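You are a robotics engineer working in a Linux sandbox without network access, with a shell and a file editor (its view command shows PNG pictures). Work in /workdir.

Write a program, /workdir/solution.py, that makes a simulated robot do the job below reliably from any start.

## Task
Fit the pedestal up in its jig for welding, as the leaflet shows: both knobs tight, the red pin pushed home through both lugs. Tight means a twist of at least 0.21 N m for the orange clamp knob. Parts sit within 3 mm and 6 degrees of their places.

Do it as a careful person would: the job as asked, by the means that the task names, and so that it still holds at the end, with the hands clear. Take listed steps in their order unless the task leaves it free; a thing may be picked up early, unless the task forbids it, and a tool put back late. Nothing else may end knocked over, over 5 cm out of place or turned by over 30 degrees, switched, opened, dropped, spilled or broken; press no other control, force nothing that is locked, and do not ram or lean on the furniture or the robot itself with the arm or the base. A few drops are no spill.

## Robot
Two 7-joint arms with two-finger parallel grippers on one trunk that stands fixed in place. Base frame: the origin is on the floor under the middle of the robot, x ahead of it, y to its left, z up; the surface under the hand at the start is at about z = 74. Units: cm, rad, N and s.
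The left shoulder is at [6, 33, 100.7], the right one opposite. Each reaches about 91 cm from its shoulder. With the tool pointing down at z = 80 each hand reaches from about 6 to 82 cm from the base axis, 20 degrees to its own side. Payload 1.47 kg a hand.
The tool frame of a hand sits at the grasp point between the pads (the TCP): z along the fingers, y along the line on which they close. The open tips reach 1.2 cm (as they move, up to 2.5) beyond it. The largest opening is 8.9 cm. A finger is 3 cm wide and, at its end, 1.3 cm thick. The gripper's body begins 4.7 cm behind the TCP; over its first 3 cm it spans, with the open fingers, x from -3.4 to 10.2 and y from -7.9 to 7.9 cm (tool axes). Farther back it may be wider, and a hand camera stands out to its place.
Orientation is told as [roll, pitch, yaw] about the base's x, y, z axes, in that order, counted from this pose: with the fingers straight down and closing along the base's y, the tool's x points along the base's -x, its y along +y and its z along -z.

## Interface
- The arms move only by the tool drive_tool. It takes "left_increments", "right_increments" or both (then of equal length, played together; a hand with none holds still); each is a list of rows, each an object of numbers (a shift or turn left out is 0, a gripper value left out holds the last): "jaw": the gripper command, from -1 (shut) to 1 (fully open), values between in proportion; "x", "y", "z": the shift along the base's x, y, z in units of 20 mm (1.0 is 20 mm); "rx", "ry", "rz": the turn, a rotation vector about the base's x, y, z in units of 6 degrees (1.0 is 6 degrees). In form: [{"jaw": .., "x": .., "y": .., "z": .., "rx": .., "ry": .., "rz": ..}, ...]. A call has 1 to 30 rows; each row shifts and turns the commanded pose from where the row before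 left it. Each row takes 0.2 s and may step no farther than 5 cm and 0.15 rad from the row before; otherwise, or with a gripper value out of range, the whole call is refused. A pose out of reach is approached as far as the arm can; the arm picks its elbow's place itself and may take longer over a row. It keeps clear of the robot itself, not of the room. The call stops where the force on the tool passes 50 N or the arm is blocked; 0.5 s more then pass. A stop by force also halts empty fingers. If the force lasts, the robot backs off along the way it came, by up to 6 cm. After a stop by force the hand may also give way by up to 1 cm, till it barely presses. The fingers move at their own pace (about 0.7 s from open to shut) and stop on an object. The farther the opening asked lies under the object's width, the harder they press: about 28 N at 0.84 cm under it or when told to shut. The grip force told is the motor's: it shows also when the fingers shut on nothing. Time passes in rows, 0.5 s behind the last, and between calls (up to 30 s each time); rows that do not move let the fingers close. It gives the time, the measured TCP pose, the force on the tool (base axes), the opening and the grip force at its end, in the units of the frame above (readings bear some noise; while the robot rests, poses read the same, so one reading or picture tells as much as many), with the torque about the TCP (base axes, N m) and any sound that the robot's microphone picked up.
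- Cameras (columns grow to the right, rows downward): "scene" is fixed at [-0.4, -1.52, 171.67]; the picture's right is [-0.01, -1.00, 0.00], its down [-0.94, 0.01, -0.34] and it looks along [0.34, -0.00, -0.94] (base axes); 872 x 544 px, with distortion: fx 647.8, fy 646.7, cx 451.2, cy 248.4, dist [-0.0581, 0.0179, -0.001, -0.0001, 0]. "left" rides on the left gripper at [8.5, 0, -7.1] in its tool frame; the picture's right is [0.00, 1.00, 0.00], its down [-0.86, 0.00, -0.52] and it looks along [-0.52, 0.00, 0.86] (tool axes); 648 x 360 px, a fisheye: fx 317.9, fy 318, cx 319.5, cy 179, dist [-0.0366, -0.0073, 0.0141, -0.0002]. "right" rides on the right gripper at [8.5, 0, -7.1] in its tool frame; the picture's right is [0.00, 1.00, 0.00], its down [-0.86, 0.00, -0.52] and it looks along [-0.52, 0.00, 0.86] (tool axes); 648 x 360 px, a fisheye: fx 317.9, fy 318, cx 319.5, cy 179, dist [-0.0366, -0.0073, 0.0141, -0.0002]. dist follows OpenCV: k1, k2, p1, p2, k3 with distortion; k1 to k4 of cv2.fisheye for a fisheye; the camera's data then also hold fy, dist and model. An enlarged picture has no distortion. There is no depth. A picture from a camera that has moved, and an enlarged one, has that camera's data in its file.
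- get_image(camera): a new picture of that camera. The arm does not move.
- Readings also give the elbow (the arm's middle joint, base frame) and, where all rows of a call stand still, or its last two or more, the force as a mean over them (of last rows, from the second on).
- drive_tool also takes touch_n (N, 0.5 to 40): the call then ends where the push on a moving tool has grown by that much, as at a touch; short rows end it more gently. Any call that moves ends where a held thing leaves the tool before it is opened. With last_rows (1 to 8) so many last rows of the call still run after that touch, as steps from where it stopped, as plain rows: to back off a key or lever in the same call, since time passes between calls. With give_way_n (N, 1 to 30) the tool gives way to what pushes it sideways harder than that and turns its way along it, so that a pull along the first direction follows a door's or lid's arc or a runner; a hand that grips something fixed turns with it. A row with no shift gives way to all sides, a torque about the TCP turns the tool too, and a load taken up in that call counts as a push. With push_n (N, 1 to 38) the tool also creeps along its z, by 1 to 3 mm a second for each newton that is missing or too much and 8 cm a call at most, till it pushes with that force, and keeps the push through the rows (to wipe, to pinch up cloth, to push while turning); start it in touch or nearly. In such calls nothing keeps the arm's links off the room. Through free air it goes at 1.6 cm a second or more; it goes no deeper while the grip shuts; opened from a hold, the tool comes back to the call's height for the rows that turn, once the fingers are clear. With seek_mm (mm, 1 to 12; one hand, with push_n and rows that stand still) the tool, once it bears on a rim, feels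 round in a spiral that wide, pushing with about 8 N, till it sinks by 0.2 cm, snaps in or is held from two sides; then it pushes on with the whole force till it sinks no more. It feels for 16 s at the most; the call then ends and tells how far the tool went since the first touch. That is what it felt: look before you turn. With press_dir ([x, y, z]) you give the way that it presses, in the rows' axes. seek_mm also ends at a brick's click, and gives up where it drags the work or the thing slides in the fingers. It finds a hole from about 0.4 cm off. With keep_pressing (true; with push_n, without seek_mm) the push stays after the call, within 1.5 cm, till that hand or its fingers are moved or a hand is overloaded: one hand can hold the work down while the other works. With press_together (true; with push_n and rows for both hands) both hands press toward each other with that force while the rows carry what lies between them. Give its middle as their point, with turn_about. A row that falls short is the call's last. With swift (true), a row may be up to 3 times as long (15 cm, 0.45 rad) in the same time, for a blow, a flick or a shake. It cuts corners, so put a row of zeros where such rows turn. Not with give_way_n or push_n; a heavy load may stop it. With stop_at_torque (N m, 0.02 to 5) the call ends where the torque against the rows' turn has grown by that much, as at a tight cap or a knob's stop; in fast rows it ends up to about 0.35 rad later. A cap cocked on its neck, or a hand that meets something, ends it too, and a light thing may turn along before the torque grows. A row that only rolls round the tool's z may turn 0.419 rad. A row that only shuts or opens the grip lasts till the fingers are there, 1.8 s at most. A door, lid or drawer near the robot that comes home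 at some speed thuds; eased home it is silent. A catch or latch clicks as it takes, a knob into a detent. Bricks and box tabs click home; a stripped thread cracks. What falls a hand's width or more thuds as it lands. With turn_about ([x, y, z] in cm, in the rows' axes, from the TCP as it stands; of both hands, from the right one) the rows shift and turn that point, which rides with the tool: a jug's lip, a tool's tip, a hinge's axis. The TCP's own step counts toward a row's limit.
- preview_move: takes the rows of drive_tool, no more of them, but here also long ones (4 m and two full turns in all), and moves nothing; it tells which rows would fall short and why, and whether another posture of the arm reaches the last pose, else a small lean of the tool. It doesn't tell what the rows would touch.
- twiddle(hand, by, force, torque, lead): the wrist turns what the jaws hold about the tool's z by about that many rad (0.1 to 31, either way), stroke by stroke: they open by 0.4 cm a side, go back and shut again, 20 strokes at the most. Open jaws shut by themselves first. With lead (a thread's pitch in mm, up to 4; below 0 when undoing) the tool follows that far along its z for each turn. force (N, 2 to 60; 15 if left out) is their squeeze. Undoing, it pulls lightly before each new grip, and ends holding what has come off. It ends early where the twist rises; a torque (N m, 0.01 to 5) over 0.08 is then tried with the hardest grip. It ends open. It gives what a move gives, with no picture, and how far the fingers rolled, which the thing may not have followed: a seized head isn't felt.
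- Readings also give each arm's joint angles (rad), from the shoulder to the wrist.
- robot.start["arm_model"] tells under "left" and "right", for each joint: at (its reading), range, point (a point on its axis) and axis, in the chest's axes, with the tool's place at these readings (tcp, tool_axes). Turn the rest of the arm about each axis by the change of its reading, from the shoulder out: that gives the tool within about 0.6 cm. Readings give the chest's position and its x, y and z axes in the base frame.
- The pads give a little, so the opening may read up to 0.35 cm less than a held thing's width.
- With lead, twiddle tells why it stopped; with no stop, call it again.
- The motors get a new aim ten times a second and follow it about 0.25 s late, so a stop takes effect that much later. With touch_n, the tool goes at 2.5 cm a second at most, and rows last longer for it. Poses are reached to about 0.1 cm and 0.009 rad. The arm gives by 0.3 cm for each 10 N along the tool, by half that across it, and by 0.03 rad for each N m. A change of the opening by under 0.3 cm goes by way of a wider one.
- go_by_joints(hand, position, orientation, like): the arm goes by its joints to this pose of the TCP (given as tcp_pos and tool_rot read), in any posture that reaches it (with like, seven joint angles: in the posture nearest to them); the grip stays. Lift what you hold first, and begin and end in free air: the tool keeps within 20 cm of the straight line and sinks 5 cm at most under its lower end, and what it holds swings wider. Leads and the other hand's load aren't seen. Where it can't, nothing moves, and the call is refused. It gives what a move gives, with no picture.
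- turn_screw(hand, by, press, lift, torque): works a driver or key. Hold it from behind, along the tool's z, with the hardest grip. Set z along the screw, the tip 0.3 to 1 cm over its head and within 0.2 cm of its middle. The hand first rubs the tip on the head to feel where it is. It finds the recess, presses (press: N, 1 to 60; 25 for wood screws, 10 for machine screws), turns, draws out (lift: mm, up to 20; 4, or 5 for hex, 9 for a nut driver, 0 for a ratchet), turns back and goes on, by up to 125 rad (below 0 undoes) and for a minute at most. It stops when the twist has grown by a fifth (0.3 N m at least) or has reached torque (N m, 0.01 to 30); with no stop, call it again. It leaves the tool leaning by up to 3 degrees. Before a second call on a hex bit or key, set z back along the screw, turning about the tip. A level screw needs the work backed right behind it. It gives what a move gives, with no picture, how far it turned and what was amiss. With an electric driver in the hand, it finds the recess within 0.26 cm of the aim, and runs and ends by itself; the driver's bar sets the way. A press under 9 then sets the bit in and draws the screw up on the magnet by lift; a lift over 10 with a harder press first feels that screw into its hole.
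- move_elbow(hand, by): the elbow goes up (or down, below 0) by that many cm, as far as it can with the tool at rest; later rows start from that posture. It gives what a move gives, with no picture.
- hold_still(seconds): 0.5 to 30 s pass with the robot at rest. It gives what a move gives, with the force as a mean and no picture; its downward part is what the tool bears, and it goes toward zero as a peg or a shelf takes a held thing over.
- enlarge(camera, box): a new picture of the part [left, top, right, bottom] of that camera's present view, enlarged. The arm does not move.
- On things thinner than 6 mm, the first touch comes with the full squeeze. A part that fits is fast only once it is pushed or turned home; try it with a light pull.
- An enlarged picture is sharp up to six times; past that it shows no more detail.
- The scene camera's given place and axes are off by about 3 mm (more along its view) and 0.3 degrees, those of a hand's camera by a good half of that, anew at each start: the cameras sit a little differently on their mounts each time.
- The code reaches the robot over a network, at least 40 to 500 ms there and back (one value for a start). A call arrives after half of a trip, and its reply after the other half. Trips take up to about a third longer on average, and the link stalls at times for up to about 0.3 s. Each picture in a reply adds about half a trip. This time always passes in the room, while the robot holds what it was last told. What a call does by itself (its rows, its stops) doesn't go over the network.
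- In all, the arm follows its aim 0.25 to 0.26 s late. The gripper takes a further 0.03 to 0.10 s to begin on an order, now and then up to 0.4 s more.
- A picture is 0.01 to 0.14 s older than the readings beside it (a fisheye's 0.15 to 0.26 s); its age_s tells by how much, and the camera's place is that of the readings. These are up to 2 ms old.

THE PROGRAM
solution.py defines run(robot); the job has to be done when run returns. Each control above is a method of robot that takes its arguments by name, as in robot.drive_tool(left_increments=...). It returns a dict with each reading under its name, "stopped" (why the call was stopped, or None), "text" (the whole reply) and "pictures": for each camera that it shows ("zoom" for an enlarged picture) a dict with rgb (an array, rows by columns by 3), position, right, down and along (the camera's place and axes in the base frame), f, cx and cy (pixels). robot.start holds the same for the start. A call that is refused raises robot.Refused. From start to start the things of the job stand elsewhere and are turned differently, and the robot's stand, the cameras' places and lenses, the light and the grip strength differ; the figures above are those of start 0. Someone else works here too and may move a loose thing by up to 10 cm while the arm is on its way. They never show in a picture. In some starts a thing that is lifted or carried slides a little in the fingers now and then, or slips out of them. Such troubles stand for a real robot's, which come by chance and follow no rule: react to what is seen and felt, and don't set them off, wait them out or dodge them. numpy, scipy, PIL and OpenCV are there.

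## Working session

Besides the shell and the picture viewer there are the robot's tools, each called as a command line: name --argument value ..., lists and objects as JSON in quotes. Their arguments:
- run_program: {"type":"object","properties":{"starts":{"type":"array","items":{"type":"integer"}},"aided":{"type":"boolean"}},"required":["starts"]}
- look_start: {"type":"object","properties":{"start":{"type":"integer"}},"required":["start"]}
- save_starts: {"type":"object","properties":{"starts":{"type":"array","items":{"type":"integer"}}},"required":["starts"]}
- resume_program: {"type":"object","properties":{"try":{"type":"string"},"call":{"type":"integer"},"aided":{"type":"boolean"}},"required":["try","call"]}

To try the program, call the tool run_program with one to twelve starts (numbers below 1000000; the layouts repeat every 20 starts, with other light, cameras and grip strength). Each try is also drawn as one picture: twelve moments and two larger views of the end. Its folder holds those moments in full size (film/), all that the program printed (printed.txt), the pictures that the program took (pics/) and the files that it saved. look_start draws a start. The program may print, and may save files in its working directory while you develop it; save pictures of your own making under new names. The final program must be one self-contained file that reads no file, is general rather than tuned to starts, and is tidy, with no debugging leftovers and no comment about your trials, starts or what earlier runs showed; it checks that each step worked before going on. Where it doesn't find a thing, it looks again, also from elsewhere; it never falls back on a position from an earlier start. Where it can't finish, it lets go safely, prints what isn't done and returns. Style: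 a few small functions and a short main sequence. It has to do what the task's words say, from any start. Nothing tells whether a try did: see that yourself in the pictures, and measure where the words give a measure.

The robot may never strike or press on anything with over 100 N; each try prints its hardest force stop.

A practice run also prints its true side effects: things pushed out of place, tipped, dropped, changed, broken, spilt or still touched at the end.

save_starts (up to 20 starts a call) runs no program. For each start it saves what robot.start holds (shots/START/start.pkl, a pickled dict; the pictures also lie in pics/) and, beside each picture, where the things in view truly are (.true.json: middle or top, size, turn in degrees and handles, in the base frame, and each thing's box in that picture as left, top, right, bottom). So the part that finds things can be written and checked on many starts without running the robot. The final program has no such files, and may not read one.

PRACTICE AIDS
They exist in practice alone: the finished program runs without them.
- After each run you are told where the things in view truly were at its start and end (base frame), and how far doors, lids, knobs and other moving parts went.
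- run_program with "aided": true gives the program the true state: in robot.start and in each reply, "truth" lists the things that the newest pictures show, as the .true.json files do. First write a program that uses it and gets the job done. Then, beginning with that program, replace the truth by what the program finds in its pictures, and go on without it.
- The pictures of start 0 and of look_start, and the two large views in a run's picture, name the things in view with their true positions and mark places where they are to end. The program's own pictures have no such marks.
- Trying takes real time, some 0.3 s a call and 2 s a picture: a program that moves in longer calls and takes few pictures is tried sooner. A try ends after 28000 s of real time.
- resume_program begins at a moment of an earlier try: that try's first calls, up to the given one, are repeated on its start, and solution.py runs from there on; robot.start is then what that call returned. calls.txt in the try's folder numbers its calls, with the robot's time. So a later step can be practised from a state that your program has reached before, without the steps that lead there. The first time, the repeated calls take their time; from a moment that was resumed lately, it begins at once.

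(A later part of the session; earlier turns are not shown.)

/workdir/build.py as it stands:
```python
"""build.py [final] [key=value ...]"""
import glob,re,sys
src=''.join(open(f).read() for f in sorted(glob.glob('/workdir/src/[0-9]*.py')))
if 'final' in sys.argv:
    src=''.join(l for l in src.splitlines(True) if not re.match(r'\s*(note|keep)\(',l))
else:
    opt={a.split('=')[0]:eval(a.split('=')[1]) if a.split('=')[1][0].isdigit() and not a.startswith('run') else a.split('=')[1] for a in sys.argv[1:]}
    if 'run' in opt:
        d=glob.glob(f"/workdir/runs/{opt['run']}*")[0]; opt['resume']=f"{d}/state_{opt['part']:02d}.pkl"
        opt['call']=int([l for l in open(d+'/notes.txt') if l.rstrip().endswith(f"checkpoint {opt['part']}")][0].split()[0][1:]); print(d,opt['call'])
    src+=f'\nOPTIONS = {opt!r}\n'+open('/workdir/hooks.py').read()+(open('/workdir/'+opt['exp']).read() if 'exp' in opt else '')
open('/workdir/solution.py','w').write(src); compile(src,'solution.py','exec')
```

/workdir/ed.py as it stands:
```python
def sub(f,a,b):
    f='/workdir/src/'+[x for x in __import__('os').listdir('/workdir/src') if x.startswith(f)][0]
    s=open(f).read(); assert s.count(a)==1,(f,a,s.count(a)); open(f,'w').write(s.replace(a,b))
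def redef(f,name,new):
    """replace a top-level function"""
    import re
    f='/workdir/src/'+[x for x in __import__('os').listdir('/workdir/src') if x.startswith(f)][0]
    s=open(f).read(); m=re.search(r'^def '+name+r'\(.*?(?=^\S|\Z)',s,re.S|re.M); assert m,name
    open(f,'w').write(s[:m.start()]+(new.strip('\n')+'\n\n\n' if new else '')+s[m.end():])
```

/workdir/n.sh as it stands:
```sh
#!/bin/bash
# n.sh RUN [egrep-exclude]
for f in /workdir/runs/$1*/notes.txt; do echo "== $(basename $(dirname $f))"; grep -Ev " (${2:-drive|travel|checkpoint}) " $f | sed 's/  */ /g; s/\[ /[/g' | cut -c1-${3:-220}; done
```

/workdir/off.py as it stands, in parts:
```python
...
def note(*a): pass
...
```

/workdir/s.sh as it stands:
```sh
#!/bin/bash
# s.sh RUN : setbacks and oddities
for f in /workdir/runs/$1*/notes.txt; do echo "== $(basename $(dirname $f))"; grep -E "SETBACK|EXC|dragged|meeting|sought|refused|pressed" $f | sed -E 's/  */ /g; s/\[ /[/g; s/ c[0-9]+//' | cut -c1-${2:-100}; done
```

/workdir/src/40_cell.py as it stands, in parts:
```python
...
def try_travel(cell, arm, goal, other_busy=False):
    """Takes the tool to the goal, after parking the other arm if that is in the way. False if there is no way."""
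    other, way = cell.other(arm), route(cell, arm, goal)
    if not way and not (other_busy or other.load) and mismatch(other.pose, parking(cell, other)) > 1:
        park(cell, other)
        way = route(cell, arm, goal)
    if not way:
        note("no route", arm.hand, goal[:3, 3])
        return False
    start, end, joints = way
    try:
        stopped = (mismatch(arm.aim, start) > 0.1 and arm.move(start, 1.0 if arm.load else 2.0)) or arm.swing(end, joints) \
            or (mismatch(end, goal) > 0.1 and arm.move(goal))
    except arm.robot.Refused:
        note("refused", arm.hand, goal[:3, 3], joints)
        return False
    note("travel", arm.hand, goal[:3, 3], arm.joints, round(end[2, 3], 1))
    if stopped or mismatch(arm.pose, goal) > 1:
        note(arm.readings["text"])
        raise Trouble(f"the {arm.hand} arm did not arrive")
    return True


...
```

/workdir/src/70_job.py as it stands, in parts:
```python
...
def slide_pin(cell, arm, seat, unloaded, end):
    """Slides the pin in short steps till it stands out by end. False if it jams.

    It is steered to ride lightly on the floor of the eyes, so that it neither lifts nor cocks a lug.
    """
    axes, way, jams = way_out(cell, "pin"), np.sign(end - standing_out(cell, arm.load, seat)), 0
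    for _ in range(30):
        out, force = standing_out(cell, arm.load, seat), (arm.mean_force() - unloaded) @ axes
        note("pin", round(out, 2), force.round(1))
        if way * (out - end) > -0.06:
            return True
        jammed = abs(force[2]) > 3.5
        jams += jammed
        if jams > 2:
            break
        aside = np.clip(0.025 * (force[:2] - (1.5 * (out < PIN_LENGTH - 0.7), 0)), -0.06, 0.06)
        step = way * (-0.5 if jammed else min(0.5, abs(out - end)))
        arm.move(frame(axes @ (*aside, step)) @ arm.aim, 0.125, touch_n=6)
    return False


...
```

run_program --starts '[115,116,118,119]'

```text
start 115: the program ran to its end; ended at 1415 s after 567 calls; force stops 0; side effects: none; picture: runs/031_start115/film.png
truly, at the start (base frame, cm): long foot plate middle [27.5, 17.1, 75.2], turned -91.0 degrees; short top plate middle [24.3, -0.6, 74.3], turned -91.0 degrees; long web middle [52.5, 18.0, 77.5], turned -90.0 degrees; cross rib middle [52.5, -3.5, 76.9], turned -90.0 degrees; eye lug middle [52.5, -14.0, 76.8], turned -90.0 degrees; long web middle [52.5, 6.0, 77.5], turned -90.0 degrees; cross rib middle [52.5, -8.5, 76.9], turned -90.0 degrees; eye lug middle [52.5, -19.0, 76.8], turned -90.0 degrees; red gauge pin middle [40.4, -27.0, 76.4], turned 0.0 degrees; orange clamp knob middle [27.5, -23.8, 75.6], turned -83.0 degrees; orange clamp knob middle [43.8, -6.7, 75.6], turned -165.0 degrees; pedestal leaflet middle [70.4, -13.7, 87.3], turned -90.0 degrees
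truly, at the end (base frame, cm): long foot plate middle [37.0, -3.0, 76.7], turned -90.0 degrees; short top plate middle [37.0, -2.9, 82.3], turned -90.0 degrees; long web middle [35.6, -2.9, 79.5], turned -90.0 degrees; cross rib middle [37.0, 0.5, 79.5], turned -90.0 degrees; eye lug middle [37.0, -5.2, 84.5], turned -90.0 degrees; long web middle [38.4, -2.9, 79.5], turned 90.0 degrees; cross rib middle [37.0, -6.4, 79.5], turned -90.0 degrees; eye lug middle [37.0, -0.6, 84.5], turned -89.0 degrees; red gauge pin middle [37.0, -3.5, 85.1], turned 1.0 degrees; orange clamp knob middle [37.0, 5.0, 78.6], turned 64.0 degrees; orange clamp knob middle [37.0, -11.0, 78.6], turned 174.0 degrees; blue plug middle [39.3, 45.2, 74.8], turned 0.0 degrees; yellow plug middle [43.7, 47.2, 74.8], turned 0.0 degrees; red plug middle [34.9, 45.8, 74.8], turned 0.0 degrees; white plug middle [30.5, 44.9, 74.8], turned 0.0 degrees; green plug middle [26.1, 47.8, 74.8], turned 0.0 degrees

start 116: the program ran to its end; ended at 1647 s after 738 calls; force stops 0; side effects: none; picture: runs/031_start116/film.png
truly, at the start (base frame, cm): long foot plate middle [36.1, -17.3, 75.6], turned -15.0 degrees; short top plate middle [30.8, 15.8, 74.5], turned 0.0 degrees; long web middle [57.5, 3.0, 77.5], turned -90.0 degrees; cross rib middle [57.5, -18.5, 76.9], turned -90.0 degrees; eye lug middle [57.5, -29.0, 76.8], turned -90.0 degrees; long web middle [57.5, -9.0, 77.5], turned -90.0 degrees; cross rib middle [57.5, -23.5, 76.9], turned -90.0 degrees; eye lug middle [57.5, -34.0, 76.8], turned -90.0 degrees; red gauge pin middle [45.4, -42.0, 76.4], turned 0.0 degrees; orange clamp knob middle [35.0, -35.8, 75.6], turned 43.0 degrees; orange clamp knob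 middle [52.7, -43.1, 75.6], turned -113.0 degrees; pedestal leaflet middle [73.8, -11.3, 87.3], turned -86.0 degrees; blue plug middle [44.3, 30.2, 74.8], turned 0.0 degrees; red plug middle [39.9, 30.8, 74.8], turned 0.0 degrees; white plug middle [35.5, 29.9, 74.8], turned 0.0 degrees; yellow plug middle [48.7, 32.2, 74.8], turned 0.0 degrees
truly, at the end (base frame, cm): long foot plate middle [42.0, -18.0, 76.7], turned 90.0 degrees; short top plate middle [41.9, -17.9, 82.3], turned -90.0 degrees; long web middle [40.5, -17.9, 79.5], turned -90.0 degrees; cross rib middle [41.9, -14.5, 79.5], turned -90.0 degrees; eye lug middle [42.0, -20.2, 84.5], turned -90.0 degrees; long web middle [43.4, -17.9, 79.5], turned -90.0 degrees; cross rib middle [41.9, -21.3, 79.5], turned 90.0 degrees; eye lug middle [42.0, -15.6, 84.5], turned -90.0 degrees; red gauge pin middle [42.0, -18.5, 85.1], turned 0.0 degrees; orange clamp knob middle [42.0, -26.0, 78.6], turned -31.0 degrees; orange clamp knob middle [42.0, -10.0, 78.6], turned 121.0 degrees; red plug middle [39.9, 30.8, 74.8], turned 0.0 degrees; blue plug middle [44.3, 30.2, 74.8], turned 0.0 degrees; yellow plug middle [48.7, 32.2, 74.8], turned 0.0 degrees; white plug middle [35.5, 29.9, 74.8], turned 0.0 degrees; green plug middle [31.1, 32.8, 74.8], turned 0.0 degrees

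start 118: the program ran to its end; ended at 1358 s after 552 calls; force stops 0; side effects: none; picture: runs/031_start118/film.png
truly, at the start (base frame, cm): long foot plate middle [48.3, -25.4, 75.4], turned -84.0 degrees; short top plate middle [43.9, 10.4, 75.7], turned -169.0 degrees; long web middle [57.5, 3.0, 77.5], turned -90.0 degrees; cross rib middle [57.5, -18.5, 76.9], turned -90.0 degrees; eye lug middle [57.5, -29.0, 76.8], turned -90.0 degrees; long web middle [57.5, -9.0, 77.5], turned -90.0 degrees; cross rib middle [57.5, -23.5, 76.9], turned -90.0 degrees; eye lug middle [57.5, -34.0, 76.8], turned -90.0 degrees; red gauge pin middle [45.4, -42.0, 76.4], turned 0.0 degrees; orange clamp knob middle [30.1, -13.3, 75.6], turned -175.0 degrees; orange clamp knob middle [62.4, -40.9, 75.6], turned -145.0 degrees; blue plug middle [44.3, 30.1, 74.8], turned 0.0 degrees; red plug middle [39.9, 30.7, 74.8], turned 0.0 degrees; white plug middle [35.5, 29.8, 74.8], turned 0.0 degrees; yellow plug middle [48.7, 32.1, 74.8], turned 0.0 degrees; pedestal leaflet middle [80.5, -19.8, 87.3], turned -85.0 degrees
truly, at the end (base frame, cm): long foot plate middle [42.0, -18.0, 76.7], turned 90.0 degrees; short top plate middle [41.9, -17.9, 82.3], turned -90.0 degrees; long web middle [40.6, -18.0, 79.5], turned -90.0 degrees; cross rib middle [42.0, -14.5, 79.5], turned -91.0 degrees; eye lug middle [42.0, -20.2, 84.5], turned -90.0 degrees; long web middle [43.4, -18.0, 79.5], turned -90.0 degrees; cross rib middle [41.9, -21.4, 79.5], turned -90.0 degrees; eye lug middle [42.0, -15.6, 84.5], turned -90.0 degrees; red gauge pin middle [42.0, -18.5, 85.1], turned 0.0 degrees; orange clamp knob middle [42.0, -26.0, 78.6], turned 30.0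 degrees; orange clamp knob middle [42.0, -10.0, 78.6], turned 79.0 degrees; red plug middle [39.9, 30.7, 74.8], turned 0.0 degrees; blue plug middle [44.3, 30.1, 74.8], turned 0.0 degrees; yellow plug middle [48.7, 32.1, 74.8], turned 0.0 degrees; white plug middle [35.5, 29.8, 74.8], turned 0.0 degrees; green plug middle [31.1, 32.7, 74.8], turned 0.0 degrees

start 119: the program ran to its end; ended at 1166 s after 543 calls; force stops 0; side effects: none; picture: runs/031_start119/film.png
truly, at the start (base frame, cm): long foot plate middle [39.0, 3.7, 75.3], turned 75.0 degrees; short top plate middle [51.2, 6.1, 75.4], turned 65.0 degrees; long web middle [62.5, 8.0, 77.5], turned -90.0 degrees; cross rib middle [62.5, -13.5, 76.9], turned -90.0 degrees; eye lug middle [62.5, -24.0, 76.8], turned -90.0 degrees; long web middle [62.5, -4.0, 77.5], turned -90.0 degrees; cross rib middle [62.5, -18.5, 76.9], turned -90.0 degrees; eye lug middle [62.5, -29.0, 76.8], turned -90.0 degrees; red gauge pin middle [50.4, -37.0, 76.4], turned 0.0 degrees; orange clamp knob middle [57.8, -37.0, 75.6], turned -179.0 degrees; orange clamp knob middle [35.4, -22.7, 75.6], turned 25.0 degrees
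truly, at the end (base frame, cm): long foot plate middle [47.0, -13.0, 76.7], turned 90.0 degrees; short top plate middle [47.0, -12.9, 82.3], turned 90.0 degrees; long web middle [45.6, -12.9, 79.5], turned -90.0 degrees; cross rib middle [47.0, -9.5, 79.5], turned -90.0 degrees; eye lug middle [47.1, -15.2, 84.5], turned -90.0 degrees; long web middle [48.4, -12.9, 79.5], turned -90.0 degrees; cross rib middle [47.1, -16.3, 79.5], turned -90.0 degrees; eye lug middle [47.1, -10.6, 84.5], turned -90.0 degrees; red gauge pin middle [47.1, -13.6, 85.1], turned -1.0 degrees; orange clamp knob middle [47.0, -5.0, 78.6], turned 117.0 degrees; orange clamp knob middle [47.0, -21.0, 78.6], turned -127.0 degrees; white plug middle [40.5, 34.9, 74.8], turned 0.0 degrees; red plug middle [44.9, 35.8, 74.8], turned 0.0 degrees; green plug middle [36.1, 37.8, 74.8], turned 0.0 degrees; blue plug middle [49.3, 35.2, 74.8], turned 0.0 degrees; yellow plug middle [53.7, 37.2, 74.8], turned 0.0 degrees
```

```bash
cd /workdir; ./s.sh 031 140; grep -h twiddle runs/031_start115/notes.txt | cut -c1-200; ls runs/031_start115 | grep -v '^k0\|^state'
```

```text
== 031_start115
#546 t1374 pressed [-0.029 -0.038 -0.035] None [-0.18 -2.04 0.37]
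== 031_start116
#102 t242 SETBACK the knob slipped out of the fingers
#319 t914 SETBACK the rib slipped out of the fingers
#385 t1089 meeting [31. -4.226 79.238] [0. 0.789 1.571] [0. -0.789 1.571]
#386 t1093 refused left [31. -3.325 81.026] [0.856 0.022 0. 2.586 1.793 0.495 -2.371]
#386 t1093 meeting [31. -10.226 79.238] [0. 0.789 1.571] [0. -0.789 1.571]
#386 t1093 refused left [31. -9.325 81.026] [0.965 0.21 0. 2.408 1.934 0.447 -2.424]
#386 t1093 meeting [31. -16.226 79.238] [0. 0.789 1.571] [0. -0.789 1.571]
#386 t1093 refused left [31. -15.325 81.026] [1.056 0.333 0. 2.232 1.936 0.384 -2.342]
#386 t1093 meeting [31. -22.226 79.238] [0. 0.789 1.571] [0. -0.789 1.571]
#386 t1093 refused left [31. -21.325 81.026] [1.129 0.46 0. 2.046 1.88 0.324 -2.218]
#386 t1093 meeting [31. -4.226 83.238] [0. 0.789 1.571] [0. -0.789 1.571]
#386 t1093 refused left [31. -3.325 85.026] [0.86 -0.041 0. 2.6 1.701 0.486 -2.265]
#386 t1093 meeting [31. 1.774 79.238] [0. 0.789 1.571] [0. -0.789 1.571]
#386 t1093 refused left [31. 2.675 81.026] [0.701 -0.079 0. 2.724 1.694 0.577 -2.413]
#386 t1093 meeting [31. -10.226 83.238] [0. 0.789 1.571] [0. -0.789 1.571]
#386 t1093 refused left [31. -9.325 85.026] [0.976 0.093 0. 2.439 1.766 0.416 -2.228]
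#386 t1093 meeting [31. 4.774 79.238] [0. 0.789 1.571] [0. -0.789 1.571]
#386 t1093 refused left [31. 5.675 81.026] [0.606 -0.136 0. 2.786 1.612 0.622 -2.415]
#386 t1093 meeting [30.15 -10.443 79.238] [0. 0.789 2.071] [0. -0.789 2.071]
#387 t1101 refused left [29.717 -9.652 81.026] [1.055 0.225 0. 2.72 -0.02 -0.592 0.005]
#387 t1101 meeting [31. -16.226 83.238] [0. 0.789 1.571] [0. -0.789 1.571]
#387 t1101 refused left [31. -15.325 85.026] [1.066 0.227 0. 2.267 1.77 0.358 -2.154]
#387 t1101 meeting [34. -4.226 79.238] [0. 0.789 1.571] [0. -0.789 1.571]
#387 t1101 refused left [34. -3.325 81.026] [0.782 0.142 0. 2.504 1.776 0.54 -2.426]
#387 t1101 meeting [30.119 -4.226 83.474] [0.686 0.662 2.037] [0.686 -0.662 1.104]
#387 t1101 refused left [31.013 -3.325 85.023] [0.619 0.124 0. 2.442 1.288 0.952 -1.739]
#407 t1140 meeting [31. -4.23 79.234] [-0. -0.786 -1.571] [0. -0.786 1.571]
#678 t1550 SETBACK the pin is stuck
#704 t1605 pressed [0.022 -0.035 -0.032] None [0.57 -2.13 0.08]
== 031_start118
#531 t1315 pressed [0.011 -0.062 0.04 ] None [0.36 -3.18 0.39]
== 031_start119
#201 t671 sought [0.014 -0.043 -0.056] | right_elbow: [16.79, -28.53, 128.17] | right joints allow a turn about the tool's z of: [4.363, -1.
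#401 t970 sought [-0.025 -0.021 -0.028] 5, 0.01] | right_width: 0.59 | right_grasp_force: 27.9 | right_joint angles: [0.333, 0.073, 0.068, 2
#522 t1131 pressed [-0.081 -0.105 0.017] None [-0.05 -0.23 -0.02]
#142 t396 c180 twiddle None 18.326 [ 37.06 -10.95  80.88]
#143 t457 c180 twiddle None 15.708 [ 37.05 -10.96  80.45]
#144 t491 c180 twiddle the twist at the wrist rose to the torque asked for 3.910 [ 37.05 -10.97  80.32]
#186 t662 c224 twiddle None 18.326 [37.04  4.98 81.17]
#187 t723 c224 twiddle None 15.882 [36.98  5.01 80.82]
#188 t757 c224 twiddle the twist at the wrist rose to the torque asked for 3.630 [37.01  5.01 80.77]
calls.txt
film
film.png
notes.txt
pics
printed.txt
solution.py
```

View /workdir/runs/031_start116/film.png

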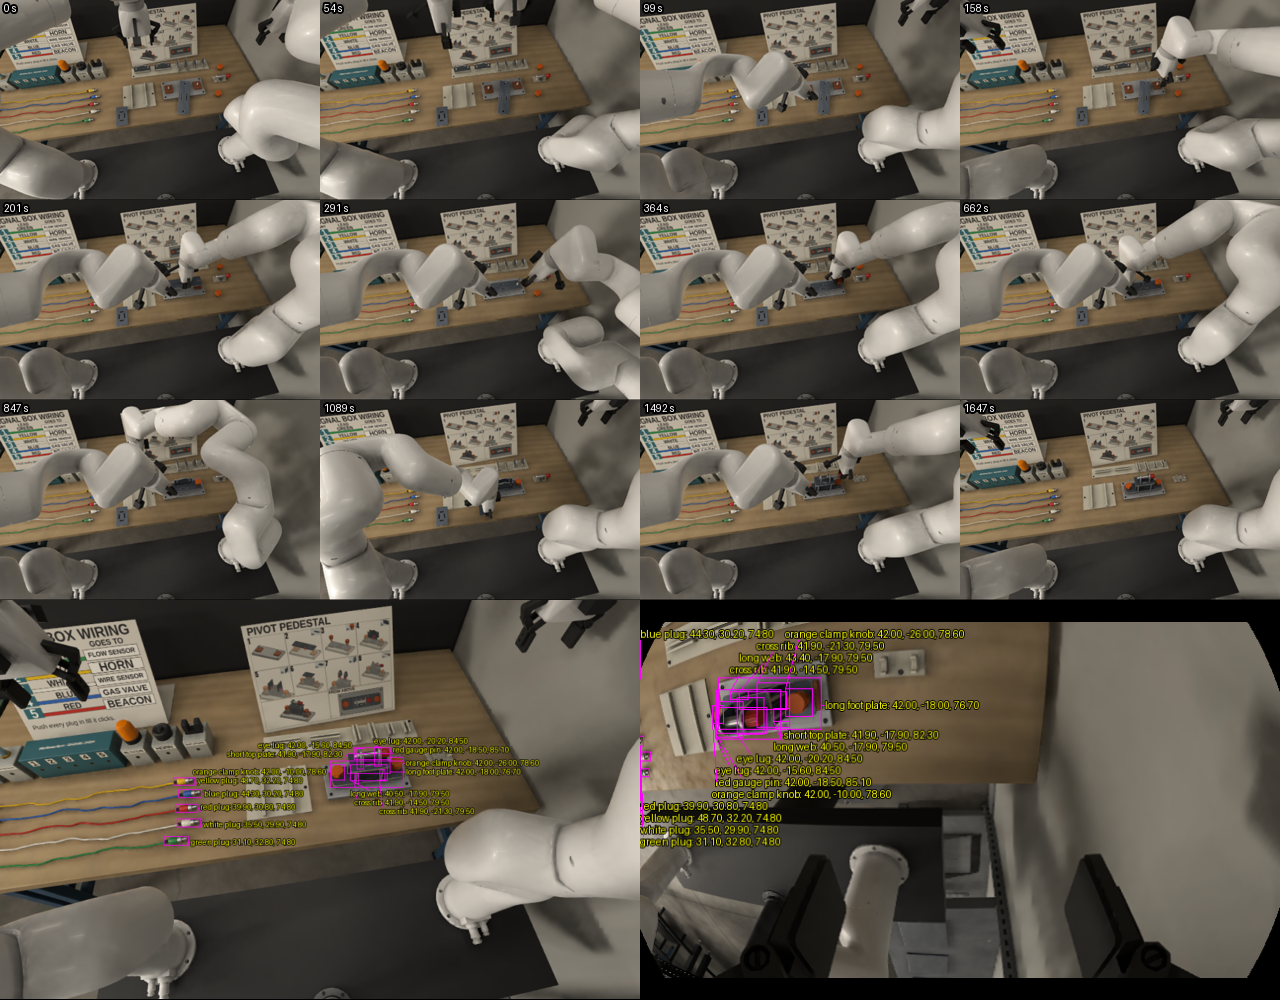

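```bash
cd /workdir && ./n.sh 031_start116 'checkpoint' 170 | awk -F'[# ]' '$2>=372 && $2<=440' | grep -v "refused\|meeting" | grep -v "drive.*None $" | cut -c1-170; echo ....; ./n.sh 031_start116 'travel|checkpoint' 150 | awk -F'[# ]' '$2>=625 && $2<=738' | grep -v "drive.*None $"
```

```text
#372 t1064 c358 travel right [42. -49. 114.] [-0.403 -0.255 -0.012 1.806 -0.003 1.59 -0.414] 114.000
#373 t1067 c358 travel left [33.422 -10.627 89.902] [0.977 0.291 0.04 1.854 -0.023 1.098 -0.068] 89.900
#376 t1072 c359 travel left [33.464 -0.752 89.902] [0.937 -0.054 -0.087 2.321 0.12 0.838 1.873] 89.900
#378 t1073 c361 located rib [30.944 -5.659 74.242] 0.807
#379 t1078 c362 travel left [30.939 -7.559 81.152] [1.051 0.258 -0.033 2.21 0.016 0.675 2.58 ] 81.200
#381 t1079 c365 over rib [30.956 -5.67 74.256] 0.890
#382 t1084 c365 travel left [30.957 -7.57 81.166] [1.051 0.257 -0.033 2.211 0.017 0.674 2.576] 81.200
#382 t1084 c365 grasp left 0.400 [-0. -0. -1.57]
#384 t1088 c365 down [0.08 0.003 0.026 0.002 -0.002 0.001]
#385 t1089 c365 shut 5.810 [0.02 0.013 0.006 0. 0.007 -0.001]
#389 t1106 c376 travel left [31.001 -7.576 78.654] [1.051 0.318 -0.031 2.21 0.005 0.621 2.588] 81.700
#395 t1117 c376 travel left [29.901 -0.34 89.65 ] [1. -0.166 -0.066 2.464 0.044 0.747 2.691] 89.600
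#398 t1124 c377 travel left [28.505 -10.671 89.65 ] [1.098 0.19 0.031 2.007 -0.103 1.007 -0.857] 89.600
#400 t1125 c379 located rib [31.092 -5.729 74.253] 0.845
#401 t1129 c380 travel left [31.097 -7.629 81.163] [1.038 0.262 -0.021 2.199 0.01 0.684 -0.559] 81.200
#403 t1130 c383 over rib [31.092 -5.777 74.258] 0.854
#404 t1135 c383 travel left [31.096 -7.677 81.168] [1.038 0.262 -0.021 2.201 0.009 0.682 -0.559] 81.200
#404 t1135 c383 grasp left 0.400 [0. 0. 1.572]
#406 t1139 c383 down [0.003 0.066 0.038 -0.002 -0.002 0.001]
#407 t1140 c383 shut 5.790 [-0.007 0.016 0.018 -0. -0.002 -0.001]
#410 t1149 c385 travel left [31. -3.323 81.002] [0.853 0.094 -0.005 2.566 1.871 0.511 0.679] 83.100
#411 t1152 c385 travel right [31. -15.945 90.925] [0.112 -0.604 0.003 2.897 0.977 1.018 1.068] 90.900
#415 t1154 c386 in hand rib [0.002 0.018 0.054 -0.075 0.002 0.002] 0.806
#417 t1159 c387 grasp right 0.000 [0.004 -0.861 1.572]
#419 t1163 c387 down [0.027 -0.024 0.199 -0.003 0.004 -0.001]
#420 t1164 c387 shut 5.810 [0.032 -0.014 0.163 0.003 -0.003 0.003]
#425 t1178 c387 travel right [41.98 -21.368 90.554] [0.33 -0.225 -0.012 2.464 -0.01 0.902 -1.251] 90.600
#426 t1184 c388 travel left [29.09 -4.597 99.645] [1.059 -0.4 -0.005 2.51 -0.199 0.6 -2.751] 99.600
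#430 t1186 c389 in hand rib [0.076 -0.045 0.026 -0.012 -0.005 -0.018] 0.807
#431 t1189 c389 travel right [41.824 -21.395 87.596] [0.33 -0.187 -0.016 2.531 -0.003 0.782 -1.258] 87.600
#435 t1191 c390 in hand rib [0.045 -0.03 0.053 0.006 0.007 0.008] 0.836
#438 t1200 c390 lowered [0.048 -0.025 0.024] None [1. -1.2 2.9] [0.01 0.02 0.01]
....
#627 t1468 c442 in hand pin [0.083 0.058 0.059 0.002 -0.005 -0.009] 0.670
#632 t1473 c443 in hand pin [-0.023 0.046 -0.053 -0. -0.006 0.015] 0.670
#636 t1479 c444 pin 6.650 [-0. 0.2 0.1]
#638 t1482 c444 pin 6.110 [0.1 0. 0.1]
#640 t1486 c444 pin 5.640 [-0.1 -0.1 0.3]
#642 t1489 c444 pin 5.140 [-0.4 0. 0.1]
#644 t1492 c444 pin 4.600 [0.2 -0.2 -0. ]
#646 t1496 c444 pin 4.090 [1.8 -0.2 0.5]
#647 t1497 c444 drive right [-0.002 0.078 -0.014 0. 0.001 -0.001] stopped in row 5 (right hand): the force on the tool changed by as much as was asked
#648 t1499 c444 pin 3.930 [3.2 0.5 1.3]
#649 t1501 c444 drive right [-0.001 0.004 -0.016 -0.001 0.002 0.001] stopped in row 5 (right hand): the force on the tool changed by as much as was as
#650 t1503 c444 pin 3.730 [3.4 0.1 0.9]
#651 t1504 c444 drive right [0.002 0.035 0.03 0. 0.001 0.002] stopped in row 5 (right hand): the force on the tool changed by as much as was asked; th
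#652 t1506 c444 pin 3.660 [2. 0. 1.6]
#653 t1508 c444 drive right [-0. 0.025 0.003 0. 0.002 -0. ] stopped in row 5 (right hand): the force on the tool changed by as much as was asked; the 
#654 t1510 c444 pin 3.540 [1.6 0.2 2. ]
#656 t1513 c444 pin 3.280 [1. 0.3 6.4]
#658 t1516 c444 pin 3.440 [0.4 0. 0.3]
#660 t1520 c444 pin 3.040 [3.9 -0.6 1.1]
#662 t1523 c444 pin 2.680 [2.7 0.2 4.4]
#664 t1526 c444 pin 3.040 [-0.3 -0.4 0.1]
#666 t1529 c444 pin 2.480 [0. 0.2 0.3]
#668 t1533 c444 pin 2.120 [2. -0.3 2.6]
#670 t1536 c444 pin 1.760 [4.1 -0.2 6.4]
#671 t1538 c444 pin 1.760 [3.7 -0.5 5.6]
#673 t1541 c444 pin 1.260 [2.4 -0.4 5.6]
#675 t1544 c444 pin 0.730 [2.4 -1. 4.7]
#678 t1550 c444 SETBACK the pin is stuck
#691 t1574 c447 inspected lug 0.788
#691 t1574 c447 sits lug [0.097 0.068 0.151] [-0.005 -0.018 -0.001]
#691 t1574 c448 inspected lug 0.823
#691 t1574 c448 sits lug [0.078 0.093 0.147] [-0.001 -0.017 -0.007]
#699 t1590 c452 located pin [42.029 -19.635 85.098] 0.730
#699 t1590 c452 sits pin [-0.11 -0.107 1.043] [0.02 0.004]
#704 t1605 c452 pressed [0.022 -0.035 -0.032] None [0.57 -2.13 0.08]
#711 t1616 c454 placed pin [42.037 -18.575 85.105] 0.754
#711 t1616 c454 sits pin [-0.102 -0.087 -0.017] [0.003 0.005]
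#724 t1641 c457 inspected pin 0.675
#724 t1641 c457 sits pin [-0.058 -0.055 -0.033] [0.01 0. ]
#726 t1647 c458 END
```

```bash
cd /workdir && sed -n '384,390p' runs/031_start116/calls.txt | cut -c1-400; cat runs/031_start116/printed.txt | head
```

```text
384 1087.6 s drive_tool
385 1088.7 s drive_tool
386 1092.7 s drive_tool
387 1101.0 s drive_tool
388 1105.2 s go_by_joints
389 1106.2 s drive_tool
390 1109.1 s drive_tool
```

```bash
cd /workdir && cat > /tmp/e.py <<'EOF'
from ed import *
sub('70','jammed = abs(force[2]) > 3.5','jammed = -way * force[2] > 3.5')
sub('40','''        note("refused", arm.hand, goal[:3, 3], joints)''','''        note("refused", arm.hand, goal[:3, 3], joints, arm.joints, __import__("sys").exc_info()[1])''')
EOF
PYTHONPATH=. python3 /tmp/e.py; python3 build.py; rm -rf runs/031*/pics; df -h /workdir | tail -1
```

```text
/dev/vda        252G  2.9G   79G   4% /
```

run_program --starts '[100,101,102,103,104,106]'

```text
start 100: the program ran to its end; ended at 1673 s after 576 calls; force stops 0; side effects: none; picture: runs/032_start100/film.png
truly, at the start (base frame, cm): long foot plate middle [26.6, 17.5, 75.0], turned 113.0 degrees; short top plate middle [41.4, 25.8, 75.7], turned -94.0 degrees; long web middle [52.5, 18.0, 77.5], turned -90.0 degrees; cross rib middle [52.5, -3.5, 76.9], turned -90.0 degrees; eye lug middle [52.5, -14.0, 76.8], turned -90.0 degrees; long web middle [52.5, 6.0, 77.5], turned -90.0 degrees; cross rib middle [52.5, -8.5, 76.9], turned -90.0 degrees; eye lug middle [52.5, -19.0, 76.8], turned -90.0 degrees; red gauge pin middle [40.4, -27.0, 76.4], turned 0.0 degrees; orange clamp knob middle [43.2, -35.7, 75.6], turned -47.0 degrees; orange clamp knob middle [61.3, -19.9, 75.6],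 turned 80.0 degrees; pedestal leaflet middle [68.6, 5.0, 87.3], turned -91.0 degrees
truly, at the end (base frame, cm): long foot plate middle [37.0, -3.0, 76.7], turned -90.0 degrees; short top plate middle [41.4, 25.8, 75.7], turned -94.0 degrees; long web middle [35.6, -3.0, 79.5], turned -90.0 degrees; cross rib middle [37.0, 0.4, 79.5], turned -90.0 degrees; eye lug middle [52.5, -14.0, 76.8], turned -90.0 degrees; long web middle [38.4, -3.0, 79.5], turned -90.0 degrees; cross rib middle [37.0, -6.4, 79.5], turned -90.0 degrees; eye lug middle [52.5, -19.0, 76.8], turned -90.0 degrees; red gauge pin middle [40.4, -27.0, 76.4], turned 0.0 degrees; orange clamp knob middle [37.0, -11.0, 78.6], turned -71.0 degrees; orange clamp knob middle [37.0, 5.0, 78.6], turned -116.0 degrees; blue plug middle [39.3, 45.1, 74.8], turned 0.0 degrees; yellow plug middle [43.7, 47.1, 74.8], turned 0.0 degrees; red plug middle [34.9, 45.7, 74.8], turned 0.0 degrees; white plug middle [30.5, 44.8, 74.8], turned 0.0 degrees; green plug middle [26.1, 47.7, 74.8], turned 0.0 degrees
Stopped: there is no way to grasp the top plate. Not fitted: top plate, lug, lug, pin.

start 101: the program ran to its end; ended at 198 s after 68 calls; force stops 0; side effects: none; picture: runs/032_start101/film.png
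truly, at the start (base frame, cm): long foot plate middle [33.4, 6.6, 75.5], turned -107.0 degrees; short top plate middle [48.4, -4.7, 75.3], turned 101.0 degrees; long web middle [57.5, 3.0, 77.5], turned -90.0 degrees; cross rib middle [57.5, -18.5, 76.9], turned -90.0 degrees; eye lug middle [57.5, -29.0, 76.8], turned -90.0 degrees; long web middle [57.5, -9.0, 77.5], turned -90.0 degrees; cross rib middle [57.5, -23.5, 76.9], turned -90.0 degrees; eye lug middle [57.5, -34.0, 76.8], turned -90.0 degrees; red gauge pin middle [45.4, -42.0, 76.4], turned 0.0 degrees; orange clamp knob middle [58.1, -43.2, 75.6], turned 165.0 degrees; orange clamp knob middle [38.6, -55.9, 75.6], turned -165.0 degrees
truly, at the end (base frame, cm): long foot plate middle [33.4, 6.6, 75.5], turned -107.0 degrees; short top plate middle [47.6, -51.9, 74.3], turned -141.0 degrees; long web middle [57.5, 3.0, 77.5], turned -90.0 degrees; cross rib middle [57.5, -18.5, 76.9], turned -90.0 degrees; eye lug middle [57.5, -29.0, 76.8], turned -90.0 degrees; long web middle [57.5, -9.0, 77.5], turned -90.0 degrees; cross rib middle [57.5, -23.5, 76.9], turned -90.0 degrees; eye lug middle [57.5, -34.0, 76.8], turned -90.0 degrees; red gauge pin middle [49.3, -44.7, 75.1], turned -60.0 degrees; orange clamp knob middle [58.1, -43.2, 75.6], turned 165.0 degrees; orange clamp knob middle [38.6, -55.9, 75.6], turned -165.0 degrees; red plug middle [39.9, 30.7, 74.8], turned 0.0 degrees; blue plug middle [44.3, 30.1, 74.8], turned 0.0 degrees; yellow plug middle [48.7, 32.1, 74.8], turned 0.0 degrees; white plug middle [35.5, 29.8, 74.8], turned 0.0 degrees; green plug middle [31.1, 32.7, 74.8], turned 0.0 degrees
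Stopped: there is no room to set the top plate down. Not fitted: foot plate, knob, knob, web, web, rib, rib, top plate, lug, lug, pin.

start 102: the program ran to its end; ended at 1754 s after 787 calls; force stops 0; side effects: none; picture: runs/032_start102/film.png
truly, at the start (base frame, cm): long foot plate middle [39.6, 5.6, 75.3], turned -15.0 degrees; short top plate middle [27.2, -6.8, 74.3], turned -86.0 degrees; long web middle [52.5, 8.0, 77.5], turned -90.0 degrees; cross rib middle [52.5, -13.5, 76.9], turned -90.0 degrees; eye lug middle [52.5, -24.0, 76.8], turned -90.0 degrees; long web middle [52.5, -4.0, 77.5], turned -90.0 degrees; cross rib middle [52.5, -18.5, 76.9], turned -90.0 degrees; eye lug middle [52.5, -29.0, 76.8], turned -90.0 degrees; red gauge pin middle [40.4, -37.0, 76.4], turned 0.0 degrees; orange clamp knob middle [22.0, -22.6, 75.6], turned 101.0 degrees; orange clamp knob middle [31.4, -42.1, 75.6], turned 156.0 degrees; pedestal leaflet middle [71.3, -8.3, 87.3], turned -93.0 degrees; blue plug middle [39.3, 35.2, 74.8], turned 0.0 degrees; yellow plug middle [43.7, 37.2, 74.8], turned 0.0 degrees; red plug middle [34.9, 35.8, 74.8], turned 0.0 degrees; white plug middle [30.5, 34.9, 74.8], turned 0.0 degrees
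truly, at the end (base frame, cm): long foot plate middle [37.0, -13.0, 76.7], turned 90.0 degrees; short top plate middle [37.0, -12.9, 82.3], turned 90.0 degrees; long web middle [35.6, -12.9, 79.5], turned -90.0 degrees; cross rib middle [37.0, -9.6, 79.5], turned 90.0 degrees; eye lug middle [37.0, -15.2, 84.5], turned 90.0 degrees; long web middle [38.4, -12.9, 79.5], turned -90.0 degrees; cross rib middle [37.0, -16.3, 79.5], turned -90.0 degrees; eye lug middle [37.0, -10.6, 84.5], turned -90.0 degrees; red gauge pin middle [37.0, -13.5, 85.1], turned 0.0 degrees; orange clamp knob middle [37.0, -21.0, 78.6], turned -54.0 degrees; orange clamp knob middle [37.0, -5.0, 78.6], turned -161.0 degrees; yellow plug middle [43.7, 37.2, 74.8], turned 0.0 degrees; blue plug middle [39.3, 35.2, 74.8], turned 0.0 degrees; red plug middle [34.9, 35.8, 74.8], turned 0.0 degrees; white plug middle [30.5, 34.9, 74.8], turned 0.0 degrees; green plug middle [26.1, 37.8, 74.8], turned 0.0 degrees

start 103: the program ran to its end; ended at 1431 s after 557 calls; force stops 0; side effects: none; picture: runs/032_start103/film.png
truly, at the start (base frame, cm): long foot plate middle [39.1, 5.3, 75.7], turned 102.0 degrees; short top plate middle [53.0, 14.3, 75.1], turned -40.0 degrees; long web middle [62.5, 3.0, 77.5], turned -90.0 degrees; cross rib middle [62.5, -18.5, 76.9], turned -90.0 degrees; eye lug middle [62.5, -29.0, 76.8], turned -90.0 degrees; long web middle [62.5, -9.0, 77.5], turned -90.0 degrees; cross rib middle [62.5, -23.5, 76.9], turned -90.0 degrees; eye lug middle [62.5, -34.0, 76.8], turned -90.0 degrees; red gauge pin middle [50.4, -42.0, 76.4], turned 0.0 degrees; orange clamp knob middle [38.1, -22.3, 75.6], turned 36.0 degrees; orange clamp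 knob middle [36.1, -32.0, 75.6], turned 136.0 degrees
truly, at the end (base frame, cm): long foot plate middle [47.0, -18.0, 76.7], turned -90.0 degrees; short top plate middle [53.0, 14.3, 75.1], turned -40.0 degrees; long web middle [62.5, 3.0, 77.5], turned -90.0 degrees; cross rib middle [62.5, -18.5, 76.9], turned -90.0 degrees; eye lug middle [62.5, -29.0, 76.8], turned -90.0 degrees; long web middle [62.5, -9.0, 77.5], turned -90.0 degrees; cross rib middle [62.5, -23.5, 76.9], turned -90.0 degrees; eye lug middle [62.5, -34.0, 76.8], turned -90.0 degrees; red gauge pin middle [50.4, -42.0, 76.4], turned 0.0 degrees; orange clamp knob middle [47.0, -26.0, 78.6], turned -113.0 degrees; orange clamp knob middle [38.2, -22.7, 75.6], turned 139.0 degrees; red plug middle [44.9, 30.8, 74.8], turned 0.0 degrees; green plug middle [36.1, 32.8, 74.8], turned 0.0 degrees; white plug middle [40.5, 29.9, 74.8], turned 0.0 degrees; blue plug middle [49.3, 30.2, 74.8], turned 0.0 degrees; yellow plug middle [53.7, 32.2, 74.8], turned 0.0 degrees
Stopped: the left camera has no view of the place. Not fitted: knob, web, web, rib, rib, top plate, lug, lug, pin.

start 104: the program ran to its end; ended at 1191 s after 548 calls; force stops 0; side effects: none; picture: runs/032_start104/film.png
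truly, at the start (base frame, cm): long foot plate middle [39.6, 12.6, 75.7], turned -80.0 degrees; short top plate middle [53.5, 17.0, 75.4], turned -31.0 degrees; long web middle [62.5, 8.0, 77.5], turned -90.0 degrees; cross rib middle [62.5, -13.5, 76.9], turned -90.0 degrees; eye lug middle [62.5, -24.0, 76.8], turned -90.0 degrees; long web middle [62.5, -4.0, 77.5], turned -90.0 degrees; cross rib middle [62.5, -18.5, 76.9], turned -90.0 degrees; eye lug middle [62.5, -29.0, 76.8], turned -90.0 degrees; red gauge pin middle [50.4, -37.0, 76.4], turned 0.0 degrees; orange clamp knob middle [38.3, -2.0, 75.6], turned -64.0 degrees; orange clamp knob middle [49.4, -27.9, 75.6], turned 86.0 degrees; white plug middle [40.5, 34.9, 74.8], turned 0.0 degrees; blue plug middle [49.3, 35.2, 74.8], turned 0.0 degrees; red plug middle [44.9, 35.8, 74.8], turned 0.0 degrees; yellow plug middle [53.7, 37.2, 74.8], turned 0.0 degrees; green plug middle [36.1, 37.8, 74.8], turned 0.0 degrees
truly, at the end (base frame, cm): long foot plate middle [47.0, -13.0, 76.7], turned 90.0 degrees; short top plate middle [47.0, -12.9, 82.3], turned -90.0 degrees; long web middle [45.6, -12.9, 79.5], turned -90.0 degrees; cross rib middle [47.0, -9.6, 79.5], turned -90.0 degrees; eye lug middle [47.1, -15.2, 84.5], turned -90.0 degrees; long web middle [48.4, -12.9, 79.5], turned -90.0 degrees; cross rib middle [47.0, -16.4, 79.5], turned -90.0 degrees; eye lug middle [47.0, -10.6, 84.5], turned -90.0 degrees; red gauge pin middle [47.0, -13.5, 85.1], turned 1.0 degrees; orange clamp knob middle [47.0, -5.0, 78.6], turned 152.0 degrees; orange clamp knob middle [47.0, -21.0, 78.6], turned -40.0 degrees; white plug middle [40.5, 34.9, 74.8], turned 0.0 degrees; red plug middle [44.9, 35.8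, 74.8], turned 0.0 degrees; green plug middle [36.1, 37.8, 74.8], turned 0.0 degrees; blue plug middle [49.3, 35.2, 74.8], turned 0.0 degrees; yellow plug middle [53.7, 37.2, 74.8], turned 0.0 degrees

start 106: the program ran to its end; ended at 1438 s after 559 calls; force stops 0; side effects: none; picture: runs/032_start106/film.png
truly, at the start (base frame, cm): long foot plate middle [45.7, 1.2, 75.3], turned -177.0 degrees; short top plate middle [50.6, 18.9, 75.1], turned -85.0 degrees; long web middle [57.5, 8.0, 77.5], turned -90.0 degrees; cross rib middle [57.5, -13.5, 76.9], turned -90.0 degrees; eye lug middle [57.5, -24.0, 76.8], turned -90.0 degrees; long web middle [57.5, -4.0, 77.5], turned -90.0 degrees; cross rib middle [57.5, -18.5, 76.9], turned -90.0 degrees; eye lug middle [57.5, -29.0, 76.8], turned -90.0 degrees; red gauge pin middle [45.4, -37.0, 76.4], turned 0.0 degrees; orange clamp knob middle [34.0, -26.4, 75.6], turned 177.0 degrees; orange clamp knob middle [29.4, -19.0, 75.6], turned 45.0 degrees; pedestal leaflet middle [76.8, -7.0, 87.3], turned -99.0 degrees; blue plug middle [44.3, 35.1, 74.8], turned 0.0 degrees; yellow plug middle [48.7, 37.1, 74.8], turned 0.0 degrees; red plug middle [39.9, 35.7, 74.8], turned 0.0 degrees; white plug middle [35.5, 34.8, 74.8], turned 0.0 degrees
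truly, at the end (base frame, cm): long foot plate middle [42.0, -13.0, 76.7], turned -90.0 degrees; short top plate middle [42.0, -13.0, 82.3], turned -90.0 degrees; long web middle [40.6, -13.0, 79.5], turned -90.0 degrees; cross rib middle [42.0, -9.6, 79.5], turned -90.0 degrees; eye lug middle [42.0, -15.2, 84.5], turned -90.0 degrees; long web middle [43.4, -13.0, 79.5], turned -90.0 degrees; cross rib middle [42.0, -16.4, 79.5], turned -90.0 degrees; eye lug middle [42.0, -10.7, 84.5], turned -90.0 degrees; red gauge pin middle [42.0, -13.6, 85.1], turned 1.0 degrees; orange clamp knob middle [42.0, -21.0, 78.6], turned 5.0 degrees; orange clamp knob middle [42.0, -5.0, 78.6], turned -32.0 degrees; red plug middle [39.9, 35.7, 74.8], turned 0.0 degrees; blue plug middle [44.3, 35.1, 74.8], turned 0.0 degrees; yellow plug middle [48.7, 37.1, 74.8], turned 0.0 degrees; white plug middle [35.5, 34.8, 74.8], turned 0.0 degrees; green plug middle [31.1, 37.7, 74.8], turned 0.0 degrees
```

```bash
cd /workdir; ./s.sh 032 110 | uniq -f2 -c | cut -c1-130 | head -70
```

```text
      1 == 032_start100
      1 #81 t211 SETBACK the foot plate slipped out of the fingers
     11 #364 t1009 SETBACK there is no way to grasp the top plate
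      1 == 032_start101
     12 #65 t174 SETBACK there is no room to set the top plate down
      1 == 032_start102
      1 #99 t247 SETBACK the knob is not where it was
      1 #107 t262 refused right [16.555 -28.245 98.758] [0.423 -1.442 0. 2.833 0.001 1.751 2.765] [0.447 -1.162 0.349 
      1 #252 t856 sought [0.019 -0.09 0.037] ht_elbow: [9.34, -30.95, 130.13] | right joints allow a turn about the to
      1 #358 t1004 SETBACK the rib slipped out of the fingers
      1 #442 t1196 dragged [-3. 5.196 0. ] [24.51 -1.44 77.01] [-0.4 -1.5 9.4]
      1 #460 t1231 SETBACK the top plate slipped out of the fingers
      1 #765 t1719 pressed [-0.005 -0.033 -0.133] None [-0.09 -1.93 -0.14]
      1 == 032_start103
      1 #66 t198 SETBACK the foot plate slipped out of the fingers
      1 #179 t591 SETBACK the left camera has no view of the place
      1 #208 t654 SETBACK the knob is not where it was
      7 #252 t773 SETBACK the left camera has no view of the place
      1 #503 t1317 SETBACK the knob slipped out of the fingers
      1 #549 t1415 SETBACK the left camera has no view of the place
      1 == 032_start104
      1 #527 t1155 pressed [-0.103 0.002 -0.072] None [0.11 -0.02 0.1 ]
      1 == 032_start106
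      1 #250 t855 sought [-0.014 -0.106 -0.026] -1.084] | right_elbow: [11.19, -29.97, 129.7] | right joints allow a t
      1 #538 t1388 pressed [0.039 -0.003 0.001] None [-0.11 -0.35 0.15]
```

```bash
cd /workdir && ./n.sh 032_start101 'checkpoint' 170 | grep -v "drive.*None $" | tail -n +18 | uniq -f3 | head -50 | cut -c1-170
```

```text
#30 t78 c37 travel right [41.997 -18.34 96.019] [0.44 -0.264 -0.051 2.337 -0.014 1.065 -1.841] 96.000
#35 t90 c37 travel left [29.575 -5.487 95.551] [1.045 -0.284 0.002 2.512 -0.183 0.527 -2.756] 115.600
#38 t94 c37 travel right [42. -49. 114.] [-0.403 -0.258 -0.014 1.812 0. 1.585 -0.417] 114.000
#39 t101 c38 travel left [41.858 -21.294 86.506] [1.011 0.719 -0.031 1.309 0.021 1.112 2.545] 86.500
#42 t104 c38 travel left [43.883 -16.258 105.613] [0.892 0.569 0.04 1.004 -0.023 1.567 1.667] 105.600
#45 t108 c38 travel left [41.503 -17.577 85.518] [0.932 0.609 0.037 1.518 -0.028 1.016 0.035] 85.500
#48 t112 c38 travel left [42.025 -17.967 96.059] [0.915 0.548 0.059 1.311 -0.035 1.283 -1.271] 96.100
#50 t113 c61 jig [41.991 -17.971 76.353] 0.765 [0.22 -0.008 -0.165 0.003 -0.002 0. ] [0.179 -0.046 -0.1 -0.002 -0.001 -0. ]
#50 t113 c77 find rack 0.596 [57.461 -13.627 74.85 ] [-0. 0. 1.] [0.46 0.6 0.38 0.46 0.39]
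#50 t113 c82 rack [3.464 0.508]
#50 t113 c91 find tray 0.484 [41.482 6.565 74.7 ] [0. 0. 1.] [0.48 0.33 0.33 0.26 0.26]
#50 t113 c110 find foot plate 0.656 [33.434 6.682 75.261] [0.055 -0.226 0.973] [0.66 0.66 0.65 0.64 0. ]
#50 t113 c125 find top plate 0.674 [48.468 -4.768 75.212] [0.017 0.388 0.921] [0.67 0.67 0.67 0.67 0. ]
#50 t113 c130 find knob 0.827 [38.525 -56.112 75.188] [0.002 0.037 0.999] [0.83 0.78 0.28 0.14 0.1 ]
#50 t113 c137 find knob 0.778 [58.127 -43.203 75.48 ] [-0.01 0.022 1. ] [0.78 0.28 0.14 0.1 0.08]
#50 t113 c144 find pin 0.535 [45.398 -42.178 76.151] [-0.998 0.062 -0.028] [0.53 0.53 0.13 0.25 0.15]
#52 t147 c147 travel left [42. 38. 114.] [-0.136 -0.356 -0.002 1.897 0. 1.602 -0.138] 114.000
#53 t151 c147 travel right [45.11 -9.118 90.467] [0.239 -0.024 0.295 2.285 0.061 0.787 2.73 ] 90.500
#56 t156 c148 travel right [53.753 -6.277 90.467] [0.447 0.368 0.044 1.733 0.061 1.115 0.744] 90.500
#58 t157 c149 located top plate [48.412 -4.758 75.305] 0.843
#59 t164 c152 travel right [49.171 -3.593 81.656] [0.586 0.459 -0.01 1.854 0.075 0.97 1.915] 81.700
#61 t165 c154 over top plate [48.413 -4.73 75.306] 0.799
#62 t169 c155 travel right [49.169 -3.575 81.659] [0.586 0.459 -0.01 1.854 0.075 0.97 1.911] 81.700
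#62 t169 c155 grasp right 2.780 [0.154 -0.001 1.759]
#64 t173 c155 down [-0.004 -0.007 0.078 -0. 0.001 0. ]
#65 t174 c155 shut 5.740 [0.013 -0.038 0.033 0.002 0.001 0. ]
#65 t174 c157 SETBACK there is no room to set the top plate down
#67 t197 c173 drive right [0.959 -2.809 -0.451 0.117 0.112 -1.244] stopped (right hand): the held thing left the tool; the commanded pose is now the measured 
#68 t198 c173 travel left [42. 38. 114.] [-0.136 -0.354 -0.003 1.899 0. 1.599 -0.138] 114.000
#68 t198 c173 END
```

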